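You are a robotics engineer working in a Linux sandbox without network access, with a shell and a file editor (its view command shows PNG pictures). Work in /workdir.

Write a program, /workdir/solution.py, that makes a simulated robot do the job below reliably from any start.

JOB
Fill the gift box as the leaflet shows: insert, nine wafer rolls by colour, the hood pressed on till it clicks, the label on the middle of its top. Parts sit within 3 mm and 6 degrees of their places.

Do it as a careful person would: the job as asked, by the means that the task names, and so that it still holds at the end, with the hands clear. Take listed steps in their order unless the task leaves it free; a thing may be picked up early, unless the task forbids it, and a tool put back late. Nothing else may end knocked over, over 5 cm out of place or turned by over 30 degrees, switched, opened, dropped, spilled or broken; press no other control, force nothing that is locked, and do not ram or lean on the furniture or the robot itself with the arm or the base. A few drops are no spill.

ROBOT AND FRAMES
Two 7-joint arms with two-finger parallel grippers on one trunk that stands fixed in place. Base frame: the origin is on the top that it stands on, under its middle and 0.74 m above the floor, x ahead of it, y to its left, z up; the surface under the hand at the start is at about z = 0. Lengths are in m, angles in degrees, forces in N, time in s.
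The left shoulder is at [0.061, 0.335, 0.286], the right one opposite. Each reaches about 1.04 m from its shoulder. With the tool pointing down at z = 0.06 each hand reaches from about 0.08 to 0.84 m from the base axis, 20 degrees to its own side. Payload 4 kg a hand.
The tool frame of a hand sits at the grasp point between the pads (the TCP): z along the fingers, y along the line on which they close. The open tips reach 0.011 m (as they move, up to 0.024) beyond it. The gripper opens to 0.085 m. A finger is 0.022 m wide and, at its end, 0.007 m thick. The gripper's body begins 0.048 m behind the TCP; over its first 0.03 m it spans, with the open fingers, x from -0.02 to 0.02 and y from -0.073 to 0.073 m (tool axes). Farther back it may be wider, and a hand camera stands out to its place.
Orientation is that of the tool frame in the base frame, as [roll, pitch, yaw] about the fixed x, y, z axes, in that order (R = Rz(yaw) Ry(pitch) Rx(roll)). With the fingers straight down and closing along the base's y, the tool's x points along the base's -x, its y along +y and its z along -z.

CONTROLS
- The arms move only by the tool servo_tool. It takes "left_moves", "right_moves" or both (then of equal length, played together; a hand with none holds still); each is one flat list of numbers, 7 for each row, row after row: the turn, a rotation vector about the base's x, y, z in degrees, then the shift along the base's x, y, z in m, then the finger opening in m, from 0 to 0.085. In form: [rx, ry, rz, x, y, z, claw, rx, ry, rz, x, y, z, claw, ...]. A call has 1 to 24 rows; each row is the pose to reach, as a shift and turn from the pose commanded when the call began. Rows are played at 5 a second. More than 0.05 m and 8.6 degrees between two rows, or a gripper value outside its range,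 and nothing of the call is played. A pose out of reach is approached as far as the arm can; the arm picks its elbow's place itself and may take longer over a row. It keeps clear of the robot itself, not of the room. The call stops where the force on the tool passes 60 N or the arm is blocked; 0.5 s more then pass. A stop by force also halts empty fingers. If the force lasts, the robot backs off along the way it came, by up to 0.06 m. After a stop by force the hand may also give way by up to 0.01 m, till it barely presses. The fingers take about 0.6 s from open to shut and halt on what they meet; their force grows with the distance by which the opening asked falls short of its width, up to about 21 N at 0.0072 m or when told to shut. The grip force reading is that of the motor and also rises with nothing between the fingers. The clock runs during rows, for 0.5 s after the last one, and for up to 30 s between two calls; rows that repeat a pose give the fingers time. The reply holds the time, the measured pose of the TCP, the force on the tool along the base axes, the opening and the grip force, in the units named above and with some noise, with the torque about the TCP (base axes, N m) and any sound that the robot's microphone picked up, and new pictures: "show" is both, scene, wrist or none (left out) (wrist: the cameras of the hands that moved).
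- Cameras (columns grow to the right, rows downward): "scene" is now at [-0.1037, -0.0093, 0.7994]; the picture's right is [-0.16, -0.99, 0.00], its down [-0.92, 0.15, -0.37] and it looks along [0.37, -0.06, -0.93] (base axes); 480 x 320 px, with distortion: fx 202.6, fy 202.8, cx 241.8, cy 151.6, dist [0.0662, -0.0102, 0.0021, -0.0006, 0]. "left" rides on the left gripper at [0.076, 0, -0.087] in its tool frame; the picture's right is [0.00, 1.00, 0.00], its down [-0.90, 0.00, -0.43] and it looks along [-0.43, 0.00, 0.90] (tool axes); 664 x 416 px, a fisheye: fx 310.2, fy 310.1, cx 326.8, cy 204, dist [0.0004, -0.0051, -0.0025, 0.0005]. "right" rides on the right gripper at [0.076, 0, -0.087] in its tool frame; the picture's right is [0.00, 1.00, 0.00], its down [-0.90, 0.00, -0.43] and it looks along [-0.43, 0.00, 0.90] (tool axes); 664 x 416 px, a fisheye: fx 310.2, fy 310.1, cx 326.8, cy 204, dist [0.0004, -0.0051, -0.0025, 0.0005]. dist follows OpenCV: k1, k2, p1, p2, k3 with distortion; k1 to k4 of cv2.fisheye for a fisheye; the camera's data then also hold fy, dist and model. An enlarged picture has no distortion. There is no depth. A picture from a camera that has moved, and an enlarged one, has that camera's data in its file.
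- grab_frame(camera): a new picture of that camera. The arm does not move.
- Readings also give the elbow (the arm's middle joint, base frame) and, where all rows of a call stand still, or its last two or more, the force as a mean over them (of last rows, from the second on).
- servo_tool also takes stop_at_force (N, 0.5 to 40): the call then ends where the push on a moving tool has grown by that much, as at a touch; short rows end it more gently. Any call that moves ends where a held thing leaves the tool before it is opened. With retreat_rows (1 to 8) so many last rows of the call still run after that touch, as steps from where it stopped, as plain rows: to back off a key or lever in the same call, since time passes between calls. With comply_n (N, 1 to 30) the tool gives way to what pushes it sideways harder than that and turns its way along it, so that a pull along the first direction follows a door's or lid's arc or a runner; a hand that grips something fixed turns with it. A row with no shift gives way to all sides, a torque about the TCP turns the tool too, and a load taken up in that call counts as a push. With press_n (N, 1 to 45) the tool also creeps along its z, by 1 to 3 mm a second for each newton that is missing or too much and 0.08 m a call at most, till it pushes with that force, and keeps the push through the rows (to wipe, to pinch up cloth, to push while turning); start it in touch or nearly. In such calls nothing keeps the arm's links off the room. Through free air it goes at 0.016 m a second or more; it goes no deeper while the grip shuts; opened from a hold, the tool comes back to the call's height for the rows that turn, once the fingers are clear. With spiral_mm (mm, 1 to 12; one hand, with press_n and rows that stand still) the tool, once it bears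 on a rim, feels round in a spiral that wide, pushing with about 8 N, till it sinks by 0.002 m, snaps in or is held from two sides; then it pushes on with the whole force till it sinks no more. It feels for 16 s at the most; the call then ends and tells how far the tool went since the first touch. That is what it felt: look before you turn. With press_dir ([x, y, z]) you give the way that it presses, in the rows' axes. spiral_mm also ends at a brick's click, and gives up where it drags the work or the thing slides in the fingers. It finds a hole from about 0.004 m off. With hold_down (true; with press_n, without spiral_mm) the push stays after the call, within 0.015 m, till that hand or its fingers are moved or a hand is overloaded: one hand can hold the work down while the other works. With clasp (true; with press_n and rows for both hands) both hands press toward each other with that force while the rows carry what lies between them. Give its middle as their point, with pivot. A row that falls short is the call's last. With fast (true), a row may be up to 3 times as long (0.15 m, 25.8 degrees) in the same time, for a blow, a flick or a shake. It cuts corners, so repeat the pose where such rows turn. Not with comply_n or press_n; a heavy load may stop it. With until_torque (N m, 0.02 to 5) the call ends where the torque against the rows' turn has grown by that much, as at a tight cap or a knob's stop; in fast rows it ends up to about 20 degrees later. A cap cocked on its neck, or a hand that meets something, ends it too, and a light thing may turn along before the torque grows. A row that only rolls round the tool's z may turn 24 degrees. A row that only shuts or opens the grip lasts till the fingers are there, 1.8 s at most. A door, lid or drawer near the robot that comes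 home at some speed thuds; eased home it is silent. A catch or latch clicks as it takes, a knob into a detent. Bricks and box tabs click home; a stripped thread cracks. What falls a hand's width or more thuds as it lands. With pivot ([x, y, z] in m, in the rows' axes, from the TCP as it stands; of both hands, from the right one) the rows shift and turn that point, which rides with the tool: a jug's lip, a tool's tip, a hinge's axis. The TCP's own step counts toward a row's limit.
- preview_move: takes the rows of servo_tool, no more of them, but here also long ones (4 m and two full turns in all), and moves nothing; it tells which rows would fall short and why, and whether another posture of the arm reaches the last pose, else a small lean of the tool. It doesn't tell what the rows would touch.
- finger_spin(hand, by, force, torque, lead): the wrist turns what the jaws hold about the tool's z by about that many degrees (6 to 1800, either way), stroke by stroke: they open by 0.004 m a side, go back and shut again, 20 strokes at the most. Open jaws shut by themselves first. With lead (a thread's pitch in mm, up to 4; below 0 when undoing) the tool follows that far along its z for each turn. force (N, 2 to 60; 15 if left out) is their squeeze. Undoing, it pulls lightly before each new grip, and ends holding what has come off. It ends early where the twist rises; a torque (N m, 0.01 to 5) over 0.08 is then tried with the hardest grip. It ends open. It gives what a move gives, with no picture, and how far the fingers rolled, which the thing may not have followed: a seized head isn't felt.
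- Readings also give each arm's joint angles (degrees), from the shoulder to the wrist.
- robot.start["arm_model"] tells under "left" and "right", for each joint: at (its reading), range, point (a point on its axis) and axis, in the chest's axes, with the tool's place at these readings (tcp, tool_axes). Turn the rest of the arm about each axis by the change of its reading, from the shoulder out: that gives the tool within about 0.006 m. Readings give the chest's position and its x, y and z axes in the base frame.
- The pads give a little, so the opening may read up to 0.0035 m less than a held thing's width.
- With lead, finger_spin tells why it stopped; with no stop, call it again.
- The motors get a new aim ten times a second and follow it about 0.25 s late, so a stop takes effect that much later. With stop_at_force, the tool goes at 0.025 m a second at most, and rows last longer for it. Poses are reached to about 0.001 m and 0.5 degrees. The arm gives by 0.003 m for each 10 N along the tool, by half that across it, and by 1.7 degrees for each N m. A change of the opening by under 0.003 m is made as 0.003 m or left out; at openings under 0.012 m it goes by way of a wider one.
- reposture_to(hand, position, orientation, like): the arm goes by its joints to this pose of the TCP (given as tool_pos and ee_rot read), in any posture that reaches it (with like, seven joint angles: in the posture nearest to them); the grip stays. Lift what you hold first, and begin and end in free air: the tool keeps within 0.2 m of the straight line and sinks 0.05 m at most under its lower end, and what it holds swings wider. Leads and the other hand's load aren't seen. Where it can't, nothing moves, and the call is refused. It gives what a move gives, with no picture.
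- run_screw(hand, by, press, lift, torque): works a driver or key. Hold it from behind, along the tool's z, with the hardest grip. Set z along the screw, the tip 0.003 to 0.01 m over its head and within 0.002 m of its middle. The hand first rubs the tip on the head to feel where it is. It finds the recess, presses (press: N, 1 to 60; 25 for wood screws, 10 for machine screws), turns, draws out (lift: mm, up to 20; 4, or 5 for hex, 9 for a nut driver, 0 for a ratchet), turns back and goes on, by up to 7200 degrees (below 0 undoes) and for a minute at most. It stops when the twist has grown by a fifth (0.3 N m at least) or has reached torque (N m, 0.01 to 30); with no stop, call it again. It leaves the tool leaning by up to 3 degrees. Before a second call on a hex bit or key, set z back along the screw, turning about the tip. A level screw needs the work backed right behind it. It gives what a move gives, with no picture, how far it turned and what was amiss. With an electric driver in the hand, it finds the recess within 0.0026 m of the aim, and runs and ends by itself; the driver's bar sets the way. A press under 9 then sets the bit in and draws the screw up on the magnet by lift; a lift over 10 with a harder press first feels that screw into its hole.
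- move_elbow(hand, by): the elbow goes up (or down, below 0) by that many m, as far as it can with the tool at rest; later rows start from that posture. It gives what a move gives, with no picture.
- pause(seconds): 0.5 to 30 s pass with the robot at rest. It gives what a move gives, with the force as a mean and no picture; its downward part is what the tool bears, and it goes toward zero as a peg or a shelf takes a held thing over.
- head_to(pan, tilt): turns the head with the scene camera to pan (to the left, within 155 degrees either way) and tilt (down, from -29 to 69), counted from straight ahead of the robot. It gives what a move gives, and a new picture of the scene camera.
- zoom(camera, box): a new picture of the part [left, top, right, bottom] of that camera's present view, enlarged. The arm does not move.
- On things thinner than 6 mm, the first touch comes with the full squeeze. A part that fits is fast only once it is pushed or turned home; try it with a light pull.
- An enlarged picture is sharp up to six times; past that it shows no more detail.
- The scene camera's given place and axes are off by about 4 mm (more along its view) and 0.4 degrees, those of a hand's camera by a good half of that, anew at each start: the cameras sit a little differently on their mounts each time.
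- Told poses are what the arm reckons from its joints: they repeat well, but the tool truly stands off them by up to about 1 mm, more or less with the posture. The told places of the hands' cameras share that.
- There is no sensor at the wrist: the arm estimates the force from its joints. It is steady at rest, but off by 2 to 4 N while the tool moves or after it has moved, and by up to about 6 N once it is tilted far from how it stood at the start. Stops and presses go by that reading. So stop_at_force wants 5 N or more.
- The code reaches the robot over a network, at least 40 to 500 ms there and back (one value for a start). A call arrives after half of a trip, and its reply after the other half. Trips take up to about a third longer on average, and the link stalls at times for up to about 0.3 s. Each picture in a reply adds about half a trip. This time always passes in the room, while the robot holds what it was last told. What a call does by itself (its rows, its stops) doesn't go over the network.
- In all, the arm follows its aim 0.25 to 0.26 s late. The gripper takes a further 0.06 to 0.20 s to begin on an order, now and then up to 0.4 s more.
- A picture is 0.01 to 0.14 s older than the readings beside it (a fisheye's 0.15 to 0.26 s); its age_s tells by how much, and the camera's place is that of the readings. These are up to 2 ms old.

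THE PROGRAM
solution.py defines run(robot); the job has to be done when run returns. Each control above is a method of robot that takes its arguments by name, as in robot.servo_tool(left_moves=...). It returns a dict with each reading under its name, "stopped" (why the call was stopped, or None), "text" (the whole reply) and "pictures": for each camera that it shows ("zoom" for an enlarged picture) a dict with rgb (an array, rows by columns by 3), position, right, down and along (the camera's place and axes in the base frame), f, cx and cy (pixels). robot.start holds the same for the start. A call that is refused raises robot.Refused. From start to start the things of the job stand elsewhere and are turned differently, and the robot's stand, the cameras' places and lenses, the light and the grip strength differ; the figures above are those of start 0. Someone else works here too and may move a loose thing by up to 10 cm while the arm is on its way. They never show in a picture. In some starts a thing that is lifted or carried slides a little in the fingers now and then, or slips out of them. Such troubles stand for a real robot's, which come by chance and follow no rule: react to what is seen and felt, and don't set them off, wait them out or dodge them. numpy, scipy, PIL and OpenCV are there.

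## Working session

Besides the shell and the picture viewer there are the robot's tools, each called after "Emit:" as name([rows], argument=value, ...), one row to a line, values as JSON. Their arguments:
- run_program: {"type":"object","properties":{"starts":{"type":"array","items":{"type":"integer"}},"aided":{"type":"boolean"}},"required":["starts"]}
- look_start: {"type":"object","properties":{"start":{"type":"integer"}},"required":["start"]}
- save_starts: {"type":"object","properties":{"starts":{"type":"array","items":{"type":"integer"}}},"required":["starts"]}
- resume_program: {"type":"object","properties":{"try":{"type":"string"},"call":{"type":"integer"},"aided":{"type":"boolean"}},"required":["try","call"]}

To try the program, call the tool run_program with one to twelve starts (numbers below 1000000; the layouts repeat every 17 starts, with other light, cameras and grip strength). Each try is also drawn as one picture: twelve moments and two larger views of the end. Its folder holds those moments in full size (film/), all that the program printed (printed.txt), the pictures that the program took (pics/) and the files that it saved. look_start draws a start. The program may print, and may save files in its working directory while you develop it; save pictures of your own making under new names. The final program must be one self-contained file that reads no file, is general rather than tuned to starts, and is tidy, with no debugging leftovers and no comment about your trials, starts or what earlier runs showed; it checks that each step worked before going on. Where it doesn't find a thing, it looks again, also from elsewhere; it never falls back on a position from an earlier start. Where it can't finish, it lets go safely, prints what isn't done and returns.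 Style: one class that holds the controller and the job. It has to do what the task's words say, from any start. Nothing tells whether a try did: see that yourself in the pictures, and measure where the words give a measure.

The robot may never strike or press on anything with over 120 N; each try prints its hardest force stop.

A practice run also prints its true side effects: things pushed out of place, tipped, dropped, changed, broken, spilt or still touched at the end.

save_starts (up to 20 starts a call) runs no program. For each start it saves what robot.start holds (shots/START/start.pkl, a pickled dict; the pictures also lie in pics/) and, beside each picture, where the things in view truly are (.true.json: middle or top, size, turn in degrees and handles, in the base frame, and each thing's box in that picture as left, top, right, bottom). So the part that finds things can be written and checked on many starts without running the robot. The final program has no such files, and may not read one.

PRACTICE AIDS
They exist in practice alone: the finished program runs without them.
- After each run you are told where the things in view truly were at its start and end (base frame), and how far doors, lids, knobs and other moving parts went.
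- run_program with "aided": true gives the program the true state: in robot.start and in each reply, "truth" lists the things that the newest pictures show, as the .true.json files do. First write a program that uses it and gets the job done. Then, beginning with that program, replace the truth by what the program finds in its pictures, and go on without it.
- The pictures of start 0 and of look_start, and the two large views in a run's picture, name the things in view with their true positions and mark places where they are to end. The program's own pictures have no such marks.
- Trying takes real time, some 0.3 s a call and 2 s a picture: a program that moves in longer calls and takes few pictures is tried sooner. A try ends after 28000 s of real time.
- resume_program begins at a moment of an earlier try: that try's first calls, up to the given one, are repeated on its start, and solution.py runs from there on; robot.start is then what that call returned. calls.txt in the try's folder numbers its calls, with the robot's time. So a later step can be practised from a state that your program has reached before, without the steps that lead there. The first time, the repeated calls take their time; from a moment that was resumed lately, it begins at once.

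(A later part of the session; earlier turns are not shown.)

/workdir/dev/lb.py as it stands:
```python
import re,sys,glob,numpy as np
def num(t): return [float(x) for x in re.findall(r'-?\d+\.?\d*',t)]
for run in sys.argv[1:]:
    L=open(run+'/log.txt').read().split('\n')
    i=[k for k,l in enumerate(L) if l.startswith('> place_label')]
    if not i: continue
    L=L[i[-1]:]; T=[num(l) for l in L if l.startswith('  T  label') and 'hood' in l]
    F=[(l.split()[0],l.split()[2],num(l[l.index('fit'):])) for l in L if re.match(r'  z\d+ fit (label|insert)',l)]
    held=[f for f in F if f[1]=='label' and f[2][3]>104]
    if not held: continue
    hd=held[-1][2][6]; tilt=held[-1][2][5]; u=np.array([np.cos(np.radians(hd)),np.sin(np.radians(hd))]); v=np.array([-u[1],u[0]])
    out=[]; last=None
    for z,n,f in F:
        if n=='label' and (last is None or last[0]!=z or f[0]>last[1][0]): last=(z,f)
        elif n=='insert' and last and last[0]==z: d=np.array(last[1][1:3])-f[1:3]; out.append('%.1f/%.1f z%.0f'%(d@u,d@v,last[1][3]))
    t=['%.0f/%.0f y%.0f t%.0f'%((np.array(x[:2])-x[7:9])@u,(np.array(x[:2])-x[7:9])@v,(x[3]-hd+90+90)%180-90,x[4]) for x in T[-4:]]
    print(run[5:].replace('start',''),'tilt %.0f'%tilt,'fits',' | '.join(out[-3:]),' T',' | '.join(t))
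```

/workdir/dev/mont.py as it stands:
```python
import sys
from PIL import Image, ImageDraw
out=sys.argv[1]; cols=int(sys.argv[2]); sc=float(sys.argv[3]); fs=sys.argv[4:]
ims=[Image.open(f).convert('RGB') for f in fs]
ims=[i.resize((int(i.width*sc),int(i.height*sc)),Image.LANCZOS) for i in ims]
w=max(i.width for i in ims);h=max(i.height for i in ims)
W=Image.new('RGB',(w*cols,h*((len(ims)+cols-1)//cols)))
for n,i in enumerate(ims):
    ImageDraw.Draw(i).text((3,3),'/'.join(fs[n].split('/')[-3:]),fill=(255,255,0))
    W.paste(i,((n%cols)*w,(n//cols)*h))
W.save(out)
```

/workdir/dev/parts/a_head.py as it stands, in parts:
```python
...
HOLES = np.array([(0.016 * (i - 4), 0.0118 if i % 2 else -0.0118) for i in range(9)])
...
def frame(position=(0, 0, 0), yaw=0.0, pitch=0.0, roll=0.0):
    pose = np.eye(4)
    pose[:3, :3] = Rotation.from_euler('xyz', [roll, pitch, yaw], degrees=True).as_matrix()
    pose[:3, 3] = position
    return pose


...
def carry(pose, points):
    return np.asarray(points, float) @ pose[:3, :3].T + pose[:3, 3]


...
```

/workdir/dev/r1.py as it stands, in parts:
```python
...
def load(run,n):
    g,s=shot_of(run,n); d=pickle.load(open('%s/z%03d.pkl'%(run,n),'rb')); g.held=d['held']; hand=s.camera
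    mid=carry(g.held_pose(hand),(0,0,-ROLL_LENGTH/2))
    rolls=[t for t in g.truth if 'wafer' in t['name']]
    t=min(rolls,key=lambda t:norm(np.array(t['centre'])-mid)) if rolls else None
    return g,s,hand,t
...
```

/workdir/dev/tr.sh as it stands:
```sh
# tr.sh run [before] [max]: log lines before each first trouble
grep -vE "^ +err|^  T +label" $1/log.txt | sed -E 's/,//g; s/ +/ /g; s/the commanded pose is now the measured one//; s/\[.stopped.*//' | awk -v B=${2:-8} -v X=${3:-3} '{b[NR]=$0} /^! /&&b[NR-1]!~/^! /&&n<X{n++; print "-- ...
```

```bash
cd /workdir; python dev/lb.py runs/051_* ; bash dev/tr.sh runs/051_start54 12 2 170; bash dev/tr.sh runs/051_start37 12 1 170;  bash dev/tr.sh runs/051_start55 12 1 170
```

```text
051_37 tilt 20 fits 3.4/-0.1 z108 | 1.0/-0.8 z96 | 1.0/-0.7 z96  T 4/-0 y2 t23 | -0/-1 y2 t4 | 0/-1 y2 t3 | 0/0 y2 t0
051_48 tilt 20 fits 3.9/-0.3 z109 | 0.3/-0.5 z96 | 0.2/-0.6 z96  T 6/-1 y1 t22 | 2/-1 y2 t21 | 0/-1 y2 t1 | 0/-1 y2 t0
051_49 tilt 20 fits 4.2/-0.3 z109 | 0.8/-0.2 z96 | 0.8/-0.2 z96  T 4/0 y5 t28 | 1/0 y5 t31 | 1/0 y5 t30 | 0/0 y6 t1
051_50 tilt 20 fits 3.9/-1.1 z109 | 0.1/0.1 z96 | 0.1/-0.1 z96  T 5/-0 y0 t22 | 0/0 y0 t4 | 0/0 y0 t4 | 0/0 y0 t0
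051_51 tilt 20 fits 3.2/1.7 z108 | 0.0/1.7 z96 | 0.0/1.7 z96  T 6/2 y-2 t24 | 1/2 y-3 t3 | 1/2 y-3 t3 | 1/2 y-3 t0
051_52 tilt 20 fits 2.7/0.2 z109 | -0.5/0.4 z96 | -2.0/0.4 z96  T 5/-0 y-1 t23 | 2/-1 y-1 t20 | 1/0 y-1 t1 | 1/0 y-1 t0
051_53 tilt 20 fits 3.5/0.2 z108 | -0.5/0.3 z96 | -0.4/0.5 z96  T 5/1 y0 t25 | -1/1 y0 t2 | -1/1 y0 t2 | -1/1 y0 t0
051_54 tilt 30 fits 5.3/0.8 z137 | -4.0/-2.6 z137  T 
051_55 tilt 20 fits 3.0/0.1 z109 | 0.2/-0.7 z96 | -0.4/-1.4 z96  T 5/0 y-5 t22 | 0/-1 y-5 t2 | 0/0 y-5 t2 | 0/-1 y-5 t0
051_56 tilt 20 fits 3.7/0.4 z108 | 0.2/1.1 z96 | 0.0/1.2 z96  T 6/1 y-6 t25 | 2/1 y-6 t1 | 2/1 y-6 t1 | 1/1 y-6 t0
051_57 tilt 20 fits 3.3/0.0 z109 | -0.2/-0.1 z96 | -0.1/0.1 z96  T 5/-1 y0 t23 | 0/0 y0 t2 | 0/0 y0 t2 | -1/-1 y0 t0
051_58 tilt 20 fits 3.4/1.7 z109 | 1.0/1.1 z96 | 1.1/1.1 z96  T 6/1 y5 t23 | 3/0 y4 t20 | 1/1 y4 t3 | 1/0 y4 t0
-----
 z346 fit insert 0.39 [210.2 -79.6 4.0|0.0 0.0 89.2] d [-0.1 2.9 -0.0|0.0 0.0 -0.2] 
 z346 search insert 0.76 [208.6 -81.0 4.1|0.0 0.0 89.4]
 z346 fit insert 0.74 [210.2 -79.6 4.1|0.0 0.0 89.2] d [1.4 -1.6 0.0|0.0 0.0 -0.2] 
 #347 673s ser l [230.5 -59.6 122.7] [-109.8 -0.2 134.5] F [0.2 0.3 -0.5] g 0.4 37.0 
 #349 675s ser r [195.0 -93.4 180.1] [179.8 0.1 -135.7] F [-2.0 2.6 -1.2] g 0.0 34.6 
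 z350 search label 0.47 [204.9 -82.0 108.1|-0.2 19.8 -135.6]
 z350 fit label 0.90 [206.8 -81.3 108.8|-0.2 19.8 -135.6] d [-2.0 0.9 0.0|-0.0 0.0 -0.0] 
 z350 fit insert 0.55 [210.7 -79.2 4.0|0.0 0.0 89.1] d [0.3 -0.6 -0.0|0.0 0.0 -0.0] 
 z350 search insert 0.64 [207.1 -81.0 4.1|0.0 0.0 86.2]
 z350 fit insert 0.20 [208.0 -79.8 4.1|0.0 0.0 85.7] d [1.3 -0.8 0.0|0.0 0.0 -0.5] 
 z351 search insert 0.68 [205.6 -84.0 4.1|0.0 0.0 86.2]
 z351 fit insert 0.23 [204.0 -87.4 4.1|0.0 0.0 89.2] d [-3.5 1.3 0.0|0.0 0.0 3.0] 
! aim_label: the insert is not where it was
-----
 #365 714s rep l [230.6 -58.0 158.3] [-120.1 0.0 125.2] F [-0.9 0.3 -0.9] g 0.4 37.8 [30 44 0 105 -54 74 -118] 
 #366 715s ser l [231.0 -58.0 158.3] [-120.1 0.0 125.2] F [-0.9 0.3 -0.9] g 0.4 37.6 
 #367 716s ser r [320.1 -340.2 349.6] [179.9 0.0 0.0] F [-0.8 3.8 -0.6] g 0.0 36.7 
 #368 724s rep r [192.5 -83.8 239.9] [-179.8 -0.1 -160.0] F [0.0 1.7 -2.4] g 0.0 36.2 [58 1 -3 118 0 60 138] 
 #369 725s ser r [192.6 -83.9 240.0] [179.7 0.0 -159.6] F [0.6 1.5 -2.7] g 0.0 35.6 
 z370 search label 0.51 [204.8 -75.3 137.5|-0.0 30.1 -144.8]
 z370 fit label 1.00 [206.3 -74.6 138.4|-0.0 30.1 -144.8] d [-1.8 0.3 -0.0|-0.0 0.0 -0.0] 
 z370 fit insert 0.11 [208.5 -73.1 4.0|0.0 0.0 94.1] d [-0.9 1.1 0.0|0.0 0.0 -0.9] 
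 z370 search insert 0.76 [207.2 -79.9 4.0|0.0 0.0 89.0]
 z370 fit insert 0.38 [203.1 -79.2 4.0|0.0 0.0 89.4] d [0.6 4.1 0.0|0.0 0.0 0.4] 
 z371 search insert 0.93 [207.2 -79.9 4.0|0.0 0.0 89.0]
 z371 fit insert 0.38 [203.2 -79.4 4.0|0.0 0.0 89.4] d [0.4 4.0 0.0|0.0 0.0 0.4] 
! aim_label: the insert is not where it was
-----
 z354 fit insert 0.59 [213.7 -72.9 4.1|0.0 0.0 88.8] d [0.7 -0.4 0.1|0.0 0.0 -0.0] 
 z354 search insert 0.78 [208.8 -76.6 4.0|0.0 0.0 88.8]
 z354 fit insert 0.63 [210.9 -72.9 4.0|0.0 0.0 88.6] d [3.7 -2.1 0.0|0.0 0.0 -0.2] 
 #355 722s ser l [230.2 -51.6 122.9] [-110.1 0.0 133.6] F [0.1 -2.0 1.8] g 0.3 29.1 
 #357 725s ser r [195.7 -86.6 180.0] [-179.9 -0.1 -136.2] F [-0.8 -1.1 -1.3] g 0.0 27.2 
 z358 search label 0.47 [205.3 -76.0 107.8|-0.0 20.1 -136.4]
 z358 fit label 0.90 [206.8 -74.9 108.5|-0.0 20.1 -136.4] d [-2.0 0.2 0.0|-0.0 0.0 0.0] 
 z358 fit insert 0.52 [211.1 -72.9 4.3|0.0 0.0 88.6] d [-0.0 -0.2 0.3|0.0 0.0 0.1] 
 z358 search insert 0.66 [207.8 -75.8 4.0|0.0 0.0 85.6]
 z358 fit insert 0.22 [207.9 -73.1 4.0|0.0 0.0 85.5] d [2.7 0.2 0.0|0.0 0.0 -0.0] 
 z359 search insert 0.70 [206.3 -77.3 4.0|0.0 0.0 85.6]
 z359 fit insert 0.38 [204.5 -73.1 4.0|0.0 0.0 88.3] d [4.0 2.1 0.0|0.0 0.0 2.7] 
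! aim_label: the insert is not where it was
```

```bash
cd /workdir && cat dev/parts/c_vision.py
```

```text
    # ------------------------------------------------------------------ pictures

    def camera_pose(self, picture):
        pose = np.eye(4)
        axes = np.stack([picture['right'], picture['down'], picture['along']], 1)
        pose[:3, :3] = Rotation.from_matrix(axes).as_matrix()
        pose[:3, 3] = picture['position']
        return pose

    def look(self, camera, points):
        """An enlarged picture that takes in these points, as far as the camera sees them."""
        lens = self.lens[camera]
        eye = self.camera_pose(lens) if camera == 'scene' else self.tool(camera) @ self.mount[camera]
        local = carry(inv(eye), points)
        off = np.hypot(local[:, 0], local[:, 1]) + 1e-9
        angle = np.arctan2(off, local[:, 2])
        spread = angle if lens.get('model') == 'fisheye' else np.tan(angle) * (1 + lens['dist'][0] * np.tan(angle) ** 2)
        size = np.array(lens['rgb'].shape[1::-1])
        places = np.clip(local[:, :2] * (lens['f'] * spread / off)[:, None] + (lens['cx'], lens['cy']), 0, size)
        span = np.minimum(max(np.ptp(places, axis=0).max() + 8, size[0] / 6), size)
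        corner = np.clip((places.min(0) + places.max(0) - span) / 2, 0, size - span)
        reply = self.call('zoom', camera=camera, box=[int(v) for v in (*corner, *(corner + span))])
        shot = self.develop(camera, reply['pictures']['zoom'], points)
        if camera != 'scene':
            self.hide(shot, moved(self.tool(camera), self.hand_balls(self.reading[camera + '_finger_gap'])[:FINGERS]))
        return shot

    def develop(self, camera, picture, points):
        """Turn a picture into tones that are zero on the bare table, whatever the light."""
        shot = SimpleNamespace(camera=camera, told=self.camera_pose(picture), f=picture['f'],
                               centre=np.array([picture['cx'], picture['cy']]))
        if camera in HANDS:
            shot.told[:3, 3] = (self.tool(camera) @ self.mount[camera])[:3, 3]
        logs = np.log(picture['rgb'].astype(np.float32) + 4)
        shot.hidden = np.zeros(logs.shape[:2], np.float32)
        shot.glare = cv2.dilate((picture['rgb'].min(2) > 205).astype(np.float32), np.ones((5, 5)))
        shot.tone = np.dstack([logs[..., 0] - logs[..., 1], logs[..., 1] - logs[..., 2], logs.mean(2)])
        if camera not in self.table_tone:
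            ground = np.linspace(points.min(0), points.max(0), 40)
            tones = self.sample(shot, np.array([(x, y, 0) for x in ground[:, 0] for y in ground[:, 1]]))
            tones = tones[np.isfinite(tones[:, 0])]
            off = norm((tones - np.median(tones, 0)) * (1, 1, 0.2), axis=1)
            self.table_tone[camera] = np.median(tones[off <= np.median(off)], 0)
        shot.tone -= self.table_tone[camera]
        # In bright light, warm things lose their red first; it is restored from their yellow.
        lost = np.maximum(0.5 * shot.tone[..., 1] - shot.tone[..., 0], 0)
        shot.tone[..., 0] += lost * ramp(picture['rgb'][..., 0].astype(np.float32), 235, 250)
        return shot

    def eye(self, shot):
        """Where the camera truly was for this picture."""
        return shot.told @ self.trim[shot.camera]

    def project(self, shot, points, eye=None):
        eye = self.eye(shot) if eye is None else eye
        local = (points - eye[:3, 3]) @ eye[:3, :3]
        return local[..., :2] / np.maximum(local[..., 2:], 1e-3) * shot.f + shot.centre

    def pixels(self, image, places):
        """The image at these places; not-a-number outside it."""
        grid = places.astype(np.float32).reshape(len(places), -1, 2)
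        values = cv2.remap(image, grid, None, cv2.INTER_LINEAR, borderValue=[np.nan] * 4)
        return values.reshape(places.shape[:-1] + image.shape[2:])

    def sample(self, shot, points):
        return self.pixels(shot.tone, self.project(shot, points))

    def hide(self, shot, balls):
        """Mark what these balls (x, y, z, radius) cover, so that no edge is sought there."""
        eye = self.eye(shot)
        balls = balls[(balls[:, :3] - eye[:3, 3]) @ eye[:3, 2] > 0.02]
        radii = balls[:, 3] * shot.f / ((balls[:, :3] - eye[:3, 3]) @ eye[:3, 2])
        for place, radius in zip(self.project(shot, balls[:, :3]), radii):
            cv2.circle(shot.hidden, (int(place[0]), int(place[1])), int(radius), 1.0, -1)

    def hide_solid(self, shot, corners):
        """Mark what the solid between these corners covers."""
        places = np.clip(self.project(shot, corners), -20000, 20000).astype(np.int32)
        cv2.fillConvexPoly(shot.hidden, cv2.convexHull(places), 1.0)

    # ------------------------------------------------------------------ finding things

    def likeness(self, colour, tone):
        """How much a tone looks like this colour, from 0 to 1."""
        red, yellow, light = np.moveaxis(tone, -1, 0)
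        if colour == 'pink':
            return ramp(red, 0.35, 0.5) * ramp(red - 1.6 * yellow, 0.1, 0.3)
        if colour == 'green':
            return ramp(-red, 0.06, 0.15) * ramp(yellow, 0.25, 0.45)
        if colour == 'chocolate':
            return ramp(red, 0.2, 0.32) * ramp(-light, 0.35, 0.6) * ramp(red - 0.6 * yellow, 0, 0.1) \
                * ramp(2.6 * yellow - red, -0.1, 0.1)
        if colour == 'orange':
            return ramp(red, 0.2, 0.3) * ramp(yellow, 0.3, 0.45) * ramp(light, -0.75, -0.5)
        return ramp(yellow, 0.12, 0.3) * ramp(red, 0.0, 0.08) * ramp(light, -1.2, -0.8)

    def stencils(self, name, x, y):
        """A thing seen from above, as layers: height, evidence, where it is high, where it is low."""
        radius = np.hypot(x, y)
        length, width, height = SIZE.get(name, (0, 0, 0))
        rim = np.maximum(abs(x) - length / 2, abs(y) - width / 2)

        def colour(kind):
            return lambda tone: self.likeness(kind, tone)

        def brightness(tone):
            return ramp(tone @ BLUE, -0.45, 0.3)

        def thin_gold(tone):
            warmth = np.minimum(tone[..., 1] + np.minimum(tone[..., 0], 0), 0.4)
            return ramp(cv2.morphologyEx(warmth, cv2.MORPH_TOPHAT, np.ones((5, 5))), 0.03, 0.13)

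        def paper(tone):
            return ramp(np.maximum(tone[..., 2], np.minimum(tone[..., 1], 0.2)), -0.1, 0.25)

        if name == 'base':
            return [(0.014, colour('gold'), rim < 0, abs(rim - 0.008) < 0.008)]
        if name == 'insert':
            holes = np.array([np.hypot(x - a, y - b) for a, b in HOLES])
            if len(self.filled) == len(HOLES):
                pink, green = (holes[list(FILLING[kind])].min(0) < 0.006 for kind in ('pink', 'green'))
                return [(height + up, lambda tone: ramp(tone[..., 0] - tone[..., 1], -0.12, 0.12), pink, green)
                        for up in (0.03, 0.04, 0.05)]
            face = (rim < -0.001) & (holes.min(0) > 0.010)
            layers = [(height, brightness, face, low) for low in (holes.min(0) < 0.007, abs(rim - 0.005) < 0.003)]
            for kind, indices in FILLING.items():
                if self.filled & set(indices):
                    tops = holes[list(self.filled & set(indices))].min(0) < 0.007
                    layers.append((height + ROLL_SHOWS - 0.01, colour(kind), tops, abs(rim - 0.015) < 0.01))
            return layers
        if name == 'hood':
            return [(0.0015, thin_gold, abs(rim + 0.001) < 0.0012, abs(abs(rim + 0.001) - 0.007) < 0.002)]
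        if name == 'rack':
            return [(0.02, lambda tone: ramp(abs(tone[..., 0]) + tone[..., 1], 0.15, 0.35),
                     abs(rim + 0.015) < 0.01, abs(rim - 0.015) < 0.01)]
        if name == 'label':
            return [(0, colour('orange'), abs(radius - 0.017) < 0.006, abs(radius - 0.03) < 0.004)]
        if name == 'block':
            disc = np.hypot(x, y - LABEL_ON_BLOCK[1])
            return [(height, colour('orange'), abs(disc - 0.017) < 0.006, abs(disc - 0.03) < 0.004),
                    (height, lambda tone: ramp(tone[..., 2], 0.03, 0.2) * ramp(tone[..., 1], 0.5, 0.35),
                     (rim < -0.006) & (disc > 0.026), (abs(rim - 0.004) < 0.006) | (disc < 0.022))]
        if name == 'leaflet':
            return [(0, paper, (rim < 0) & (y < -0.04), (rim > 0.003) & (rim < 0.025) & (y < -0.07))]
        face = abs(radius - 0.0058) < 0.0012
        return [(0, colour(name), face, abs(radius - 0.011) < 0.002),
                (0, lambda tone: ramp(tone[..., 2], -2.6, -0.6), face, radius < 0.0033)]

    def search(self, shots, name, around, reach, yaws):
        """Slide a thing's stencils over the plane of the pose around: the best pose, and its score up to 1."""
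        half = max(SIZE[name][:2]) * 0.6 + 0.03 if name in SIZE else 0.036
        cell = {'leaflet': 0.005, 'rack': 0.003}.get(name, 0.0015 if name in SIZE else 0.0005)
        edge, count = int(half / cell), (np.ones(2) * reach / cell).astype(int)
        steps = [np.arange(-edge - n, edge + n + 1) * cell for n in count]
        plane = np.dstack([*np.meshgrid(*steps, indexing='ij'), np.zeros((len(steps[0]), len(steps[1])))])
        u, v = np.meshgrid(*[np.arange(-edge, edge + 1) * cell] * 2, indexing='ij')
        views, best, barred = {}, (-1.0, None), False
        if name == 'hood':                       # the base's rim looks like the hood's band
            spots = carry(inv(self.at['base']) @ around, plane[edge:-edge, edge:-edge])
            barred = (abs(spots[..., :2]) < np.array(SIZE['base'][:2]) / 2 + 0.025).all(2)
        for yaw in yaws:
            c, s = np.cos(np.radians(yaw)), np.sin(np.radians(yaw))
            layers, total = self.stencils(name, c * u + s * v, c * v - s * u), -1.0 * barred
            for index, (height, evidence, high, low) in enumerate(layers):
                if index not in views:
                    layer = carry(around, plane + (0, 0, height))
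                    tones = np.array([self.top_view(shot, layer, cell) for shot in shots])
                    tone = np.nansum(tones, 0) / np.maximum(np.isfinite(tones).sum(0), 1)
                    views[index] = evidence(tone.astype(np.float32)).astype(np.float32)
                stencil = (high / high.sum() - low / low.sum()).astype(np.float32)
                total = total + cv2.matchTemplate(views[index], stencil, cv2.TM_CCORR) / len(layers)
            place = np.unravel_index(total.argmax(), total.shape)
            if total[place] > best[0]:
                best = (float(total[place]), around @ frame(np.r_[(place - count) * cell, 0], yaw))
        return best[1], best[0]

    def top_view(self, shot, plane, cell):
        distance = norm(plane.mean((0, 1)) - shot.told[:3, 3])
        blurred = cv2.GaussianBlur(shot.tone, None, 0.35 * cell * shot.f / distance)
        blurred[shot.hidden > 0.5] = np.nan
        return self.pixels(blurred, self.project(shot, plane))

    # ------------------------------------------------------------------ measuring things

    def outline(self, name, eye):
        """A thing's sharp edges as seen from eye: points, tangents, and the tone that falls to their right."""
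        facing = np.degrees(np.arctan2(eye[1], eye[0]))
        if name == 'base':
            profile = [(0.0006, 0.0003), (0.0001, 0.0093), (0.0005, 0.0099), (0.0025, 0.0196), (0.003, 0.02)]
            return [(*edge, WARM) for edge in sides(*SIZE[name][:2], profile, eye)]
        if name == 'insert':
            length, width, height = SIZE[name]
            holes = [arc((*hole, height), HOLE_RADIUS, 345, 0) for hole in HOLES]
            return [(*edge, BLUE) for edge in holes + sides(length, width, [(0, height)], eye)]
        if name == 'hood':
            return [(*edge, WARM) for inset, sense in ((0, 1), (0.0015, -1))
                    for edge in sides(*SIZE[name][:2], [(inset, 0), (inset, 0.0048)], eye, sense)]
        if name == 'label':
            return [(*arc((0, 0, 0), LABEL_RADIUS, 0, 354, 60), WARM)]
        if name == 'block':
            liner = [line((0.03, -0.015, 0.046), (0.03, 0.023, 0.046), 14),
                     line((0.027, 0.026, 0.046), (-0.027, 0.026, 0.046), 14),
                     line((-0.03, 0.023, 0.046), (-0.03, -0.015, 0.046), 14)]
            return [(*arc(LABEL_ON_BLOCK, LABEL_RADIUS, 0, 354, 60), WARM)] + [(*edge, LIGHT) for edge in liner]
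        far_rim = arc((0, 0, 0), ROLL_RADIUS, facing + 110, facing + 250, 14 if name == 'roll top' else 24)
        bore = (*arc((0, 0, 0), ROLL_BORE, 345, 0), LIGHT)
        if name == 'roll top':
            return [(*far_rim, None), bore]
        left, right = arc((0, 0, 0), ROLL_RADIUS, facing - 85, facing + 85, 2)[0]
        high, low = (0, 0, 0.025), (0, 0, ROLL_LENGTH - 0.002)
        foot = arc((0, 0, -ROLL_LENGTH), ROLL_RADIUS, facing - 65, facing + 65)
        return [bore] + [(*edge, HUE[name]) for edge in
                         (far_rim, line(left - high, left - low, 12), foot, line(right - low, right - high, 12))]

    def contrast(self, change, look):
        """How far a change of tone goes in the way looked for; with no such way, in any."""
        return norm(change * (1.5, 1, 0.5), axis=-1) if look is None else change @ look

    def scan(self, shot, name, poses):
        """For each of many poses, how well a thing's outline runs along the picture's edges, from 0 to 1."""
        eye, turns, scores = self.eye(shot), poses[:, :3, :3].transpose(0, 2, 1), []
        tone = cv2.GaussianBlur(shot.tone, None, 1.5)
        tone[shot.hidden > 0.5] = np.nan
        for points, tangents, look in self.outline(name, carry(inv(poses[len(poses) // 2]), eye[:3, 3])):
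            spots = points @ turns + poses[:, None, :3, 3]
            places = self.project(shot, spots)
            along = self.project(shot, spots + 1e-4 * tangents @ turns) - places
            width = 0.0007 * shot.f / norm(spots - eye[:3, 3], axis=2, keepdims=True)
            normal = along[..., ::-1] * (-1, 1) * width / norm(along, axis=2, keepdims=True)
            fall = self.contrast(self.pixels(tone, places - normal) - self.pixels(tone, places + normal), look)
            scores.append(np.nan_to_num(np.clip(fall / 0.2, -0.5, 1)))
        return np.concatenate(scores, 1).mean(1)

    def edge_points(self, shot, eye, points, tangents, look, reach):
        """Seek an edge across each of these points: where it lies, its normal, and whether it is clear."""
        places = self.project(shot, points, eye)
        along = self.project(shot, points + 1e-4 * tangents, eye) - places
        along /= norm(along, axis=1, keepdims=True) + 1e-12
        normal = along[:, ::-1] * (-1, 1)
        scale = shot.f / np.median((points - eye[:3, 3]) @ eye[:3, 2])
        blur = max(1.0, 0.12 * reach * scale)
        span = np.ceil(reach * scale + 1)
        steps = np.arange(-span - 2 * blur, span + 2 * blur, 0.5)
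        across = places[:, None] + steps[:, None] * normal[:, None]
        tones = np.mean([self.pixels(shot.tone, across + k * along[:, None]) for k in (-3, -1.5, 0, 1.5, 3)], 0)
        seen = np.isfinite(tones).all((1, 2)) & (self.pixels(shot.hidden, places) < 0.5)
        slope = 5 * blur * gaussian_filter1d(np.nan_to_num(tones), 2 * blur, axis=1, order=1, mode='nearest')
        response = self.contrast(-slope, look)
        peak = (response[:, 1:-1] >= response[:, :-2]) & (response[:, 1:-1] >= response[:, 2:])
        favour = np.where(abs(steps) <= span, 1 - 0.5 * (steps / span) ** 2, 0)[1:-1]
        index = (response[:, 1:-1] * peak * favour).argmax(1) + 1
        before, strength, after = (response[np.arange(len(points)), index + k] for k in (-1, 0, 1))
        offset = steps[index] + 0.25 * (before - after) / np.minimum(before - 2 * strength + after, -1e-9)
        clear = seen & (strength > 0.05) & (abs(offset) <= span)
        return places + offset[:, None] * normal, normal, scale, seen, clear

    def fit(self, shots, name, pose, slack, reach=0.004, calibrate=False):
        """Move a thing's pose until its outline lies on the pictures' edges.

        slack tells how far it may plausibly be off along and about its own axes (m, degrees). With
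        calibrate, the camera's place on its mount is fitted too; so is the width of a gripped roll.
        Returns the pose and the share of the outline in view that found its edge.
        """
        slack = np.r_[slack[:3], np.radians(slack[3:]), np.repeat((0.003, 0.002), 3) * calibrate, 0.1 * (name in HUE)]
        free = np.flatnonzero(slack)

        def unpack(values):
            full = np.zeros(13)
            full[free] = values * slack[free]
            squashed = pose @ twist(full[:6]) * (1, 1 + full[12], 1, 1)
            return squashed, [self.eye(shot) @ twist(full[6:12]) for shot in shots]

        def misses(values):
            thing, eyes = unpack(values)
            return np.concatenate([
                ((found - self.project(shot, carry(thing, points), eye)) * normal).sum(1) / scale
                for shot, eye, (points, found, normal, scale) in zip(shots, eyes, marks)])

        def cost(values):
            miss = misses(values)
            robust = np.sign(miss) * tolerance * np.sqrt(np.log1p((miss / tolerance) ** 2))
            return np.r_[robust / (2 * tolerance), values]

        values = np.zeros(len(free))
        for span in (reach, 0.6 * reach, max(0.3 * reach, 0.0009), 0.0007):
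            (thing, eyes), marks, in_view, tolerance = unpack(values), [], 0, span / 5
            for shot, eye in zip(shots, eyes):
                pieces = []
                for points, tangents, look in self.outline(name, carry(inv(thing), eye[:3, 3])):
                    found, normal, scale, seen, clear = self.edge_points(
                        shot, eye, carry(thing, points), tangents @ thing[:3, :3].T, look, span)
                    pieces.append((points[clear], found[clear], normal[clear], np.full(clear.sum(), scale)))
                    if name == 'hood':
                        seen &= clear | ~(self.pixels(shot.glare, found) > 0.5)
                    in_view += seen.sum()
                marks.append([np.concatenate(column) for column in zip(*pieces)])
            if sum(len(mark[0]) for mark in marks) < 15:
                return pose, 0.0
            values = least_squares(cost, values, method='lm', diff_step=1e-4, xtol=1e-5).x
        thing, eyes = unpack(values)
        thing[:3, 1] /= norm(thing[:3, 1])
        share = float((abs(misses(values)) < 0.0004).sum() / in_view)
        if calibrate and share > 0.6:
            self.trim[shots[0].camera] = inv(shots[0].told) @ eyes[0]
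        return thing, share

    def best_fit(self, shot, name, guesses, slack, reach):
        """Fit from these guesses, the likeliest first, till one fits well. Returns the best pose and its share."""
        best = (guesses[0], 0.0)
        for rank, guess in enumerate(guesses):
            doubt = 0.03 * np.sqrt(rank)
            if best[1] < 0.85 - doubt:
                pose, share = self.fit([shot], name, guess, slack, reach)
                best = max(best, (pose, share - doubt), key=lambda choice: choice[1])
        return best

    def colour_under(self, shot, top):
        """The colour of the roll that stands with its top at this place, or None if there is none."""
        tones = self.sample(shot, top + np.array(list(product((-0.003, 0.003), (-0.003, 0.003),
                                                              np.linspace(-0.035, -0.012, 6)))))
        votes = {colour: np.nanmean(np.r_[self.likeness(colour, tones), 0]) for colour in FILLING}
        colour = max(votes, key=votes.get)
        return colour if votes[colour] > 0.3 else None

    def rack_colours(self, shot, rack):
        return [self.colour_under(shot, carry(rack, (*slot, ROLL_TOP))) for slot in SLOTS]
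```

```bash
cd /workdir && grep -n -B9 "^! " runs/051_start55/log.txt | cut -c1-150 | head -24; python dev/mont.py /tmp/m.png 2 0.8 runs/051_start54/f350_insert.jpg runs/051_start54/f346_insert.jpg runs/051_start54/f371_insert.jpg runs/051_start54/z350.png
```

```text
(no output)
```

View /tmp/m.png

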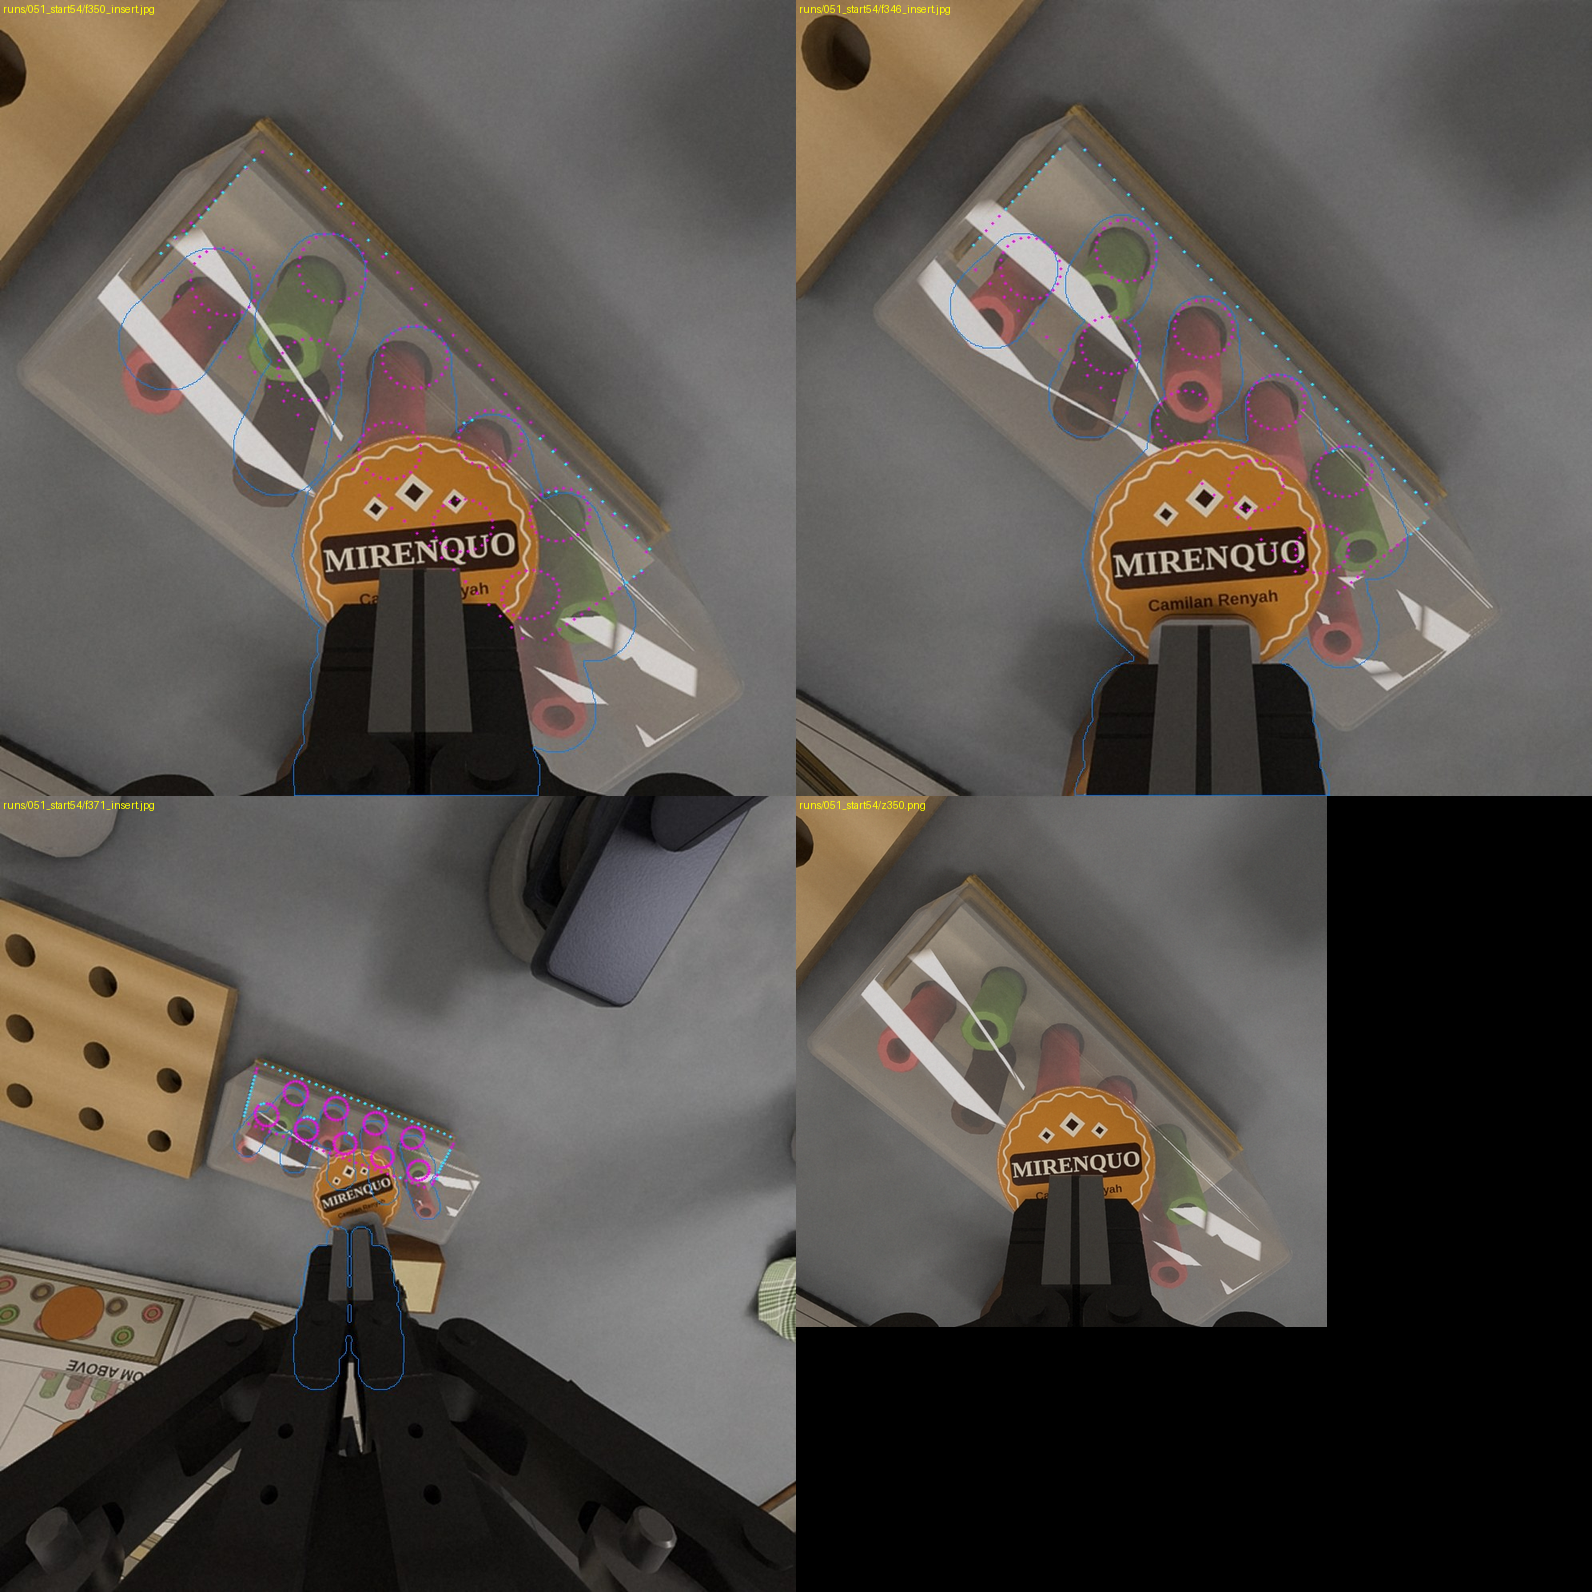

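```bash
cd /workdir && cat dev/rp.py && cat > /tmp/t2.py <<'EOF'
import sys; sys.argv=sys.argv[:1]
exec(open('dev/rp.py').read())
rows=[]
for f in sorted(glob.glob('runs/0[45][0128]_*/end.pkl')):
    T=pickle.load(open(f,'rb')); d={t['name']:t for t in T}
    if 'holed insert' not in d or 'clear hood' not in d: continue
    I=frame([*d['holed insert']['centre'][:2],0],d['holed insert']['yaw'])
    R_=np.array([carry(inv(I),t['centre'])[:2] for t in T if 'wafer' in t['name']])
    if len(R_)<9: continue
    k=cdist(R_,HOLES).argmin(1); e=(R_-HOLES[k])*1000
    if abs(e).max()>5: continue
    h=carry(inv(I),d['clear hood']['centre'])[:2]*1000
    rows.append([*e.mean(0),*e.std(0),*h,*(h-e.mean(0)),max(t['tilt'] for t in T if 'wafer' in t['name'])])
rows=np.array(rows); print(len(rows)); np.set_printoptions(precision=2,suppress=True)
print('mean',rows.mean(0)); print('sd',rows.std(0)); print('max',abs(rows).max(0))
print(d['clear hood'])
EOF
python /tmp/t2.py
```

```text
"""replay harness: rebuild a shot + controller state from a run's zNNN.pkl"""
import pickle, sys, time, re, glob
exec(open('dev/core.py').read())
_h=open('dev/hook.py').read(); exec(_h[_h.index('def P(p)'):_h.index('class Spy')]); exec(_h[_h.index('def overlay'):_h.index('def state')])
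np.set_printoptions(precision=3, suppress=True, linewidth=190)
class R:
    class Refused(Exception): pass
def shot_of(run,n):
    d=pickle.load(open('%s/z%03d.pkl'%(run,n),'rb')); r=R(); r.start=pickle.load(open('shots/0/start.pkl','rb')); g=GiftBox(r)
    g.reading.update(d['reading']); g.trim=d['trim']; g.table_tone=d['tone']; g.at=d['at']; g.filled=d['filled']; g.mount=d['mount']; g.truth=d['truth']
    for k in ('done','stock','claw','load'):
        if k in d: setattr(g,k,d[k])
    pic=dict(d['pic'],rgb=cv2.imread('%s/z%03d.png'%(run,n))[...,::-1].copy()); c=d['camera']
    s=g.develop(c,pic,None); s.rgb=pic['rgb']
    if c!='scene': g.hide(s,moved(g.tool(c),g.hand_balls(g.reading[c+'_finger_gap'])[:FINGERS]))
    return g,s
def parse(t):
    v=[float(x) for x in re.findall(r'-?\d+\.?\d*',t)]; return frame(np.array(v[:3])/1000,v[5],v[4],v[3])
def fits(run,name):
    for l in open(run+'/log.txt'):
        m=re.match(r'  z(\d+) fit (%s) ([\d.]+) (\[.*?\]) d (\[.*?\])'%name,l)
        if m: yield int(m[1]),m[2],float(m[3]),parse(m[4]),parse(m[4])@np.linalg.inv(parse(m[5]))
46
mean [-0.11 -0.01  0.5   0.7   0.07  0.24  0.18  0.25  0.  ]
sd [0.46 0.39 0.13 0.16 0.64 0.65 0.5  0.63 0.  ]
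max [1.17 0.79 0.78 1.06 1.38 1.41 1.24 1.55 0.  ]
{'name': 'clear hood', 'centre': [0.215, -0.006, 0.053], 'size': [0.173, 0.06, 0.086], 'yaw': -112.0, 'tilt': 0, 'foot_top_z': [0.01, 0.096]}
```

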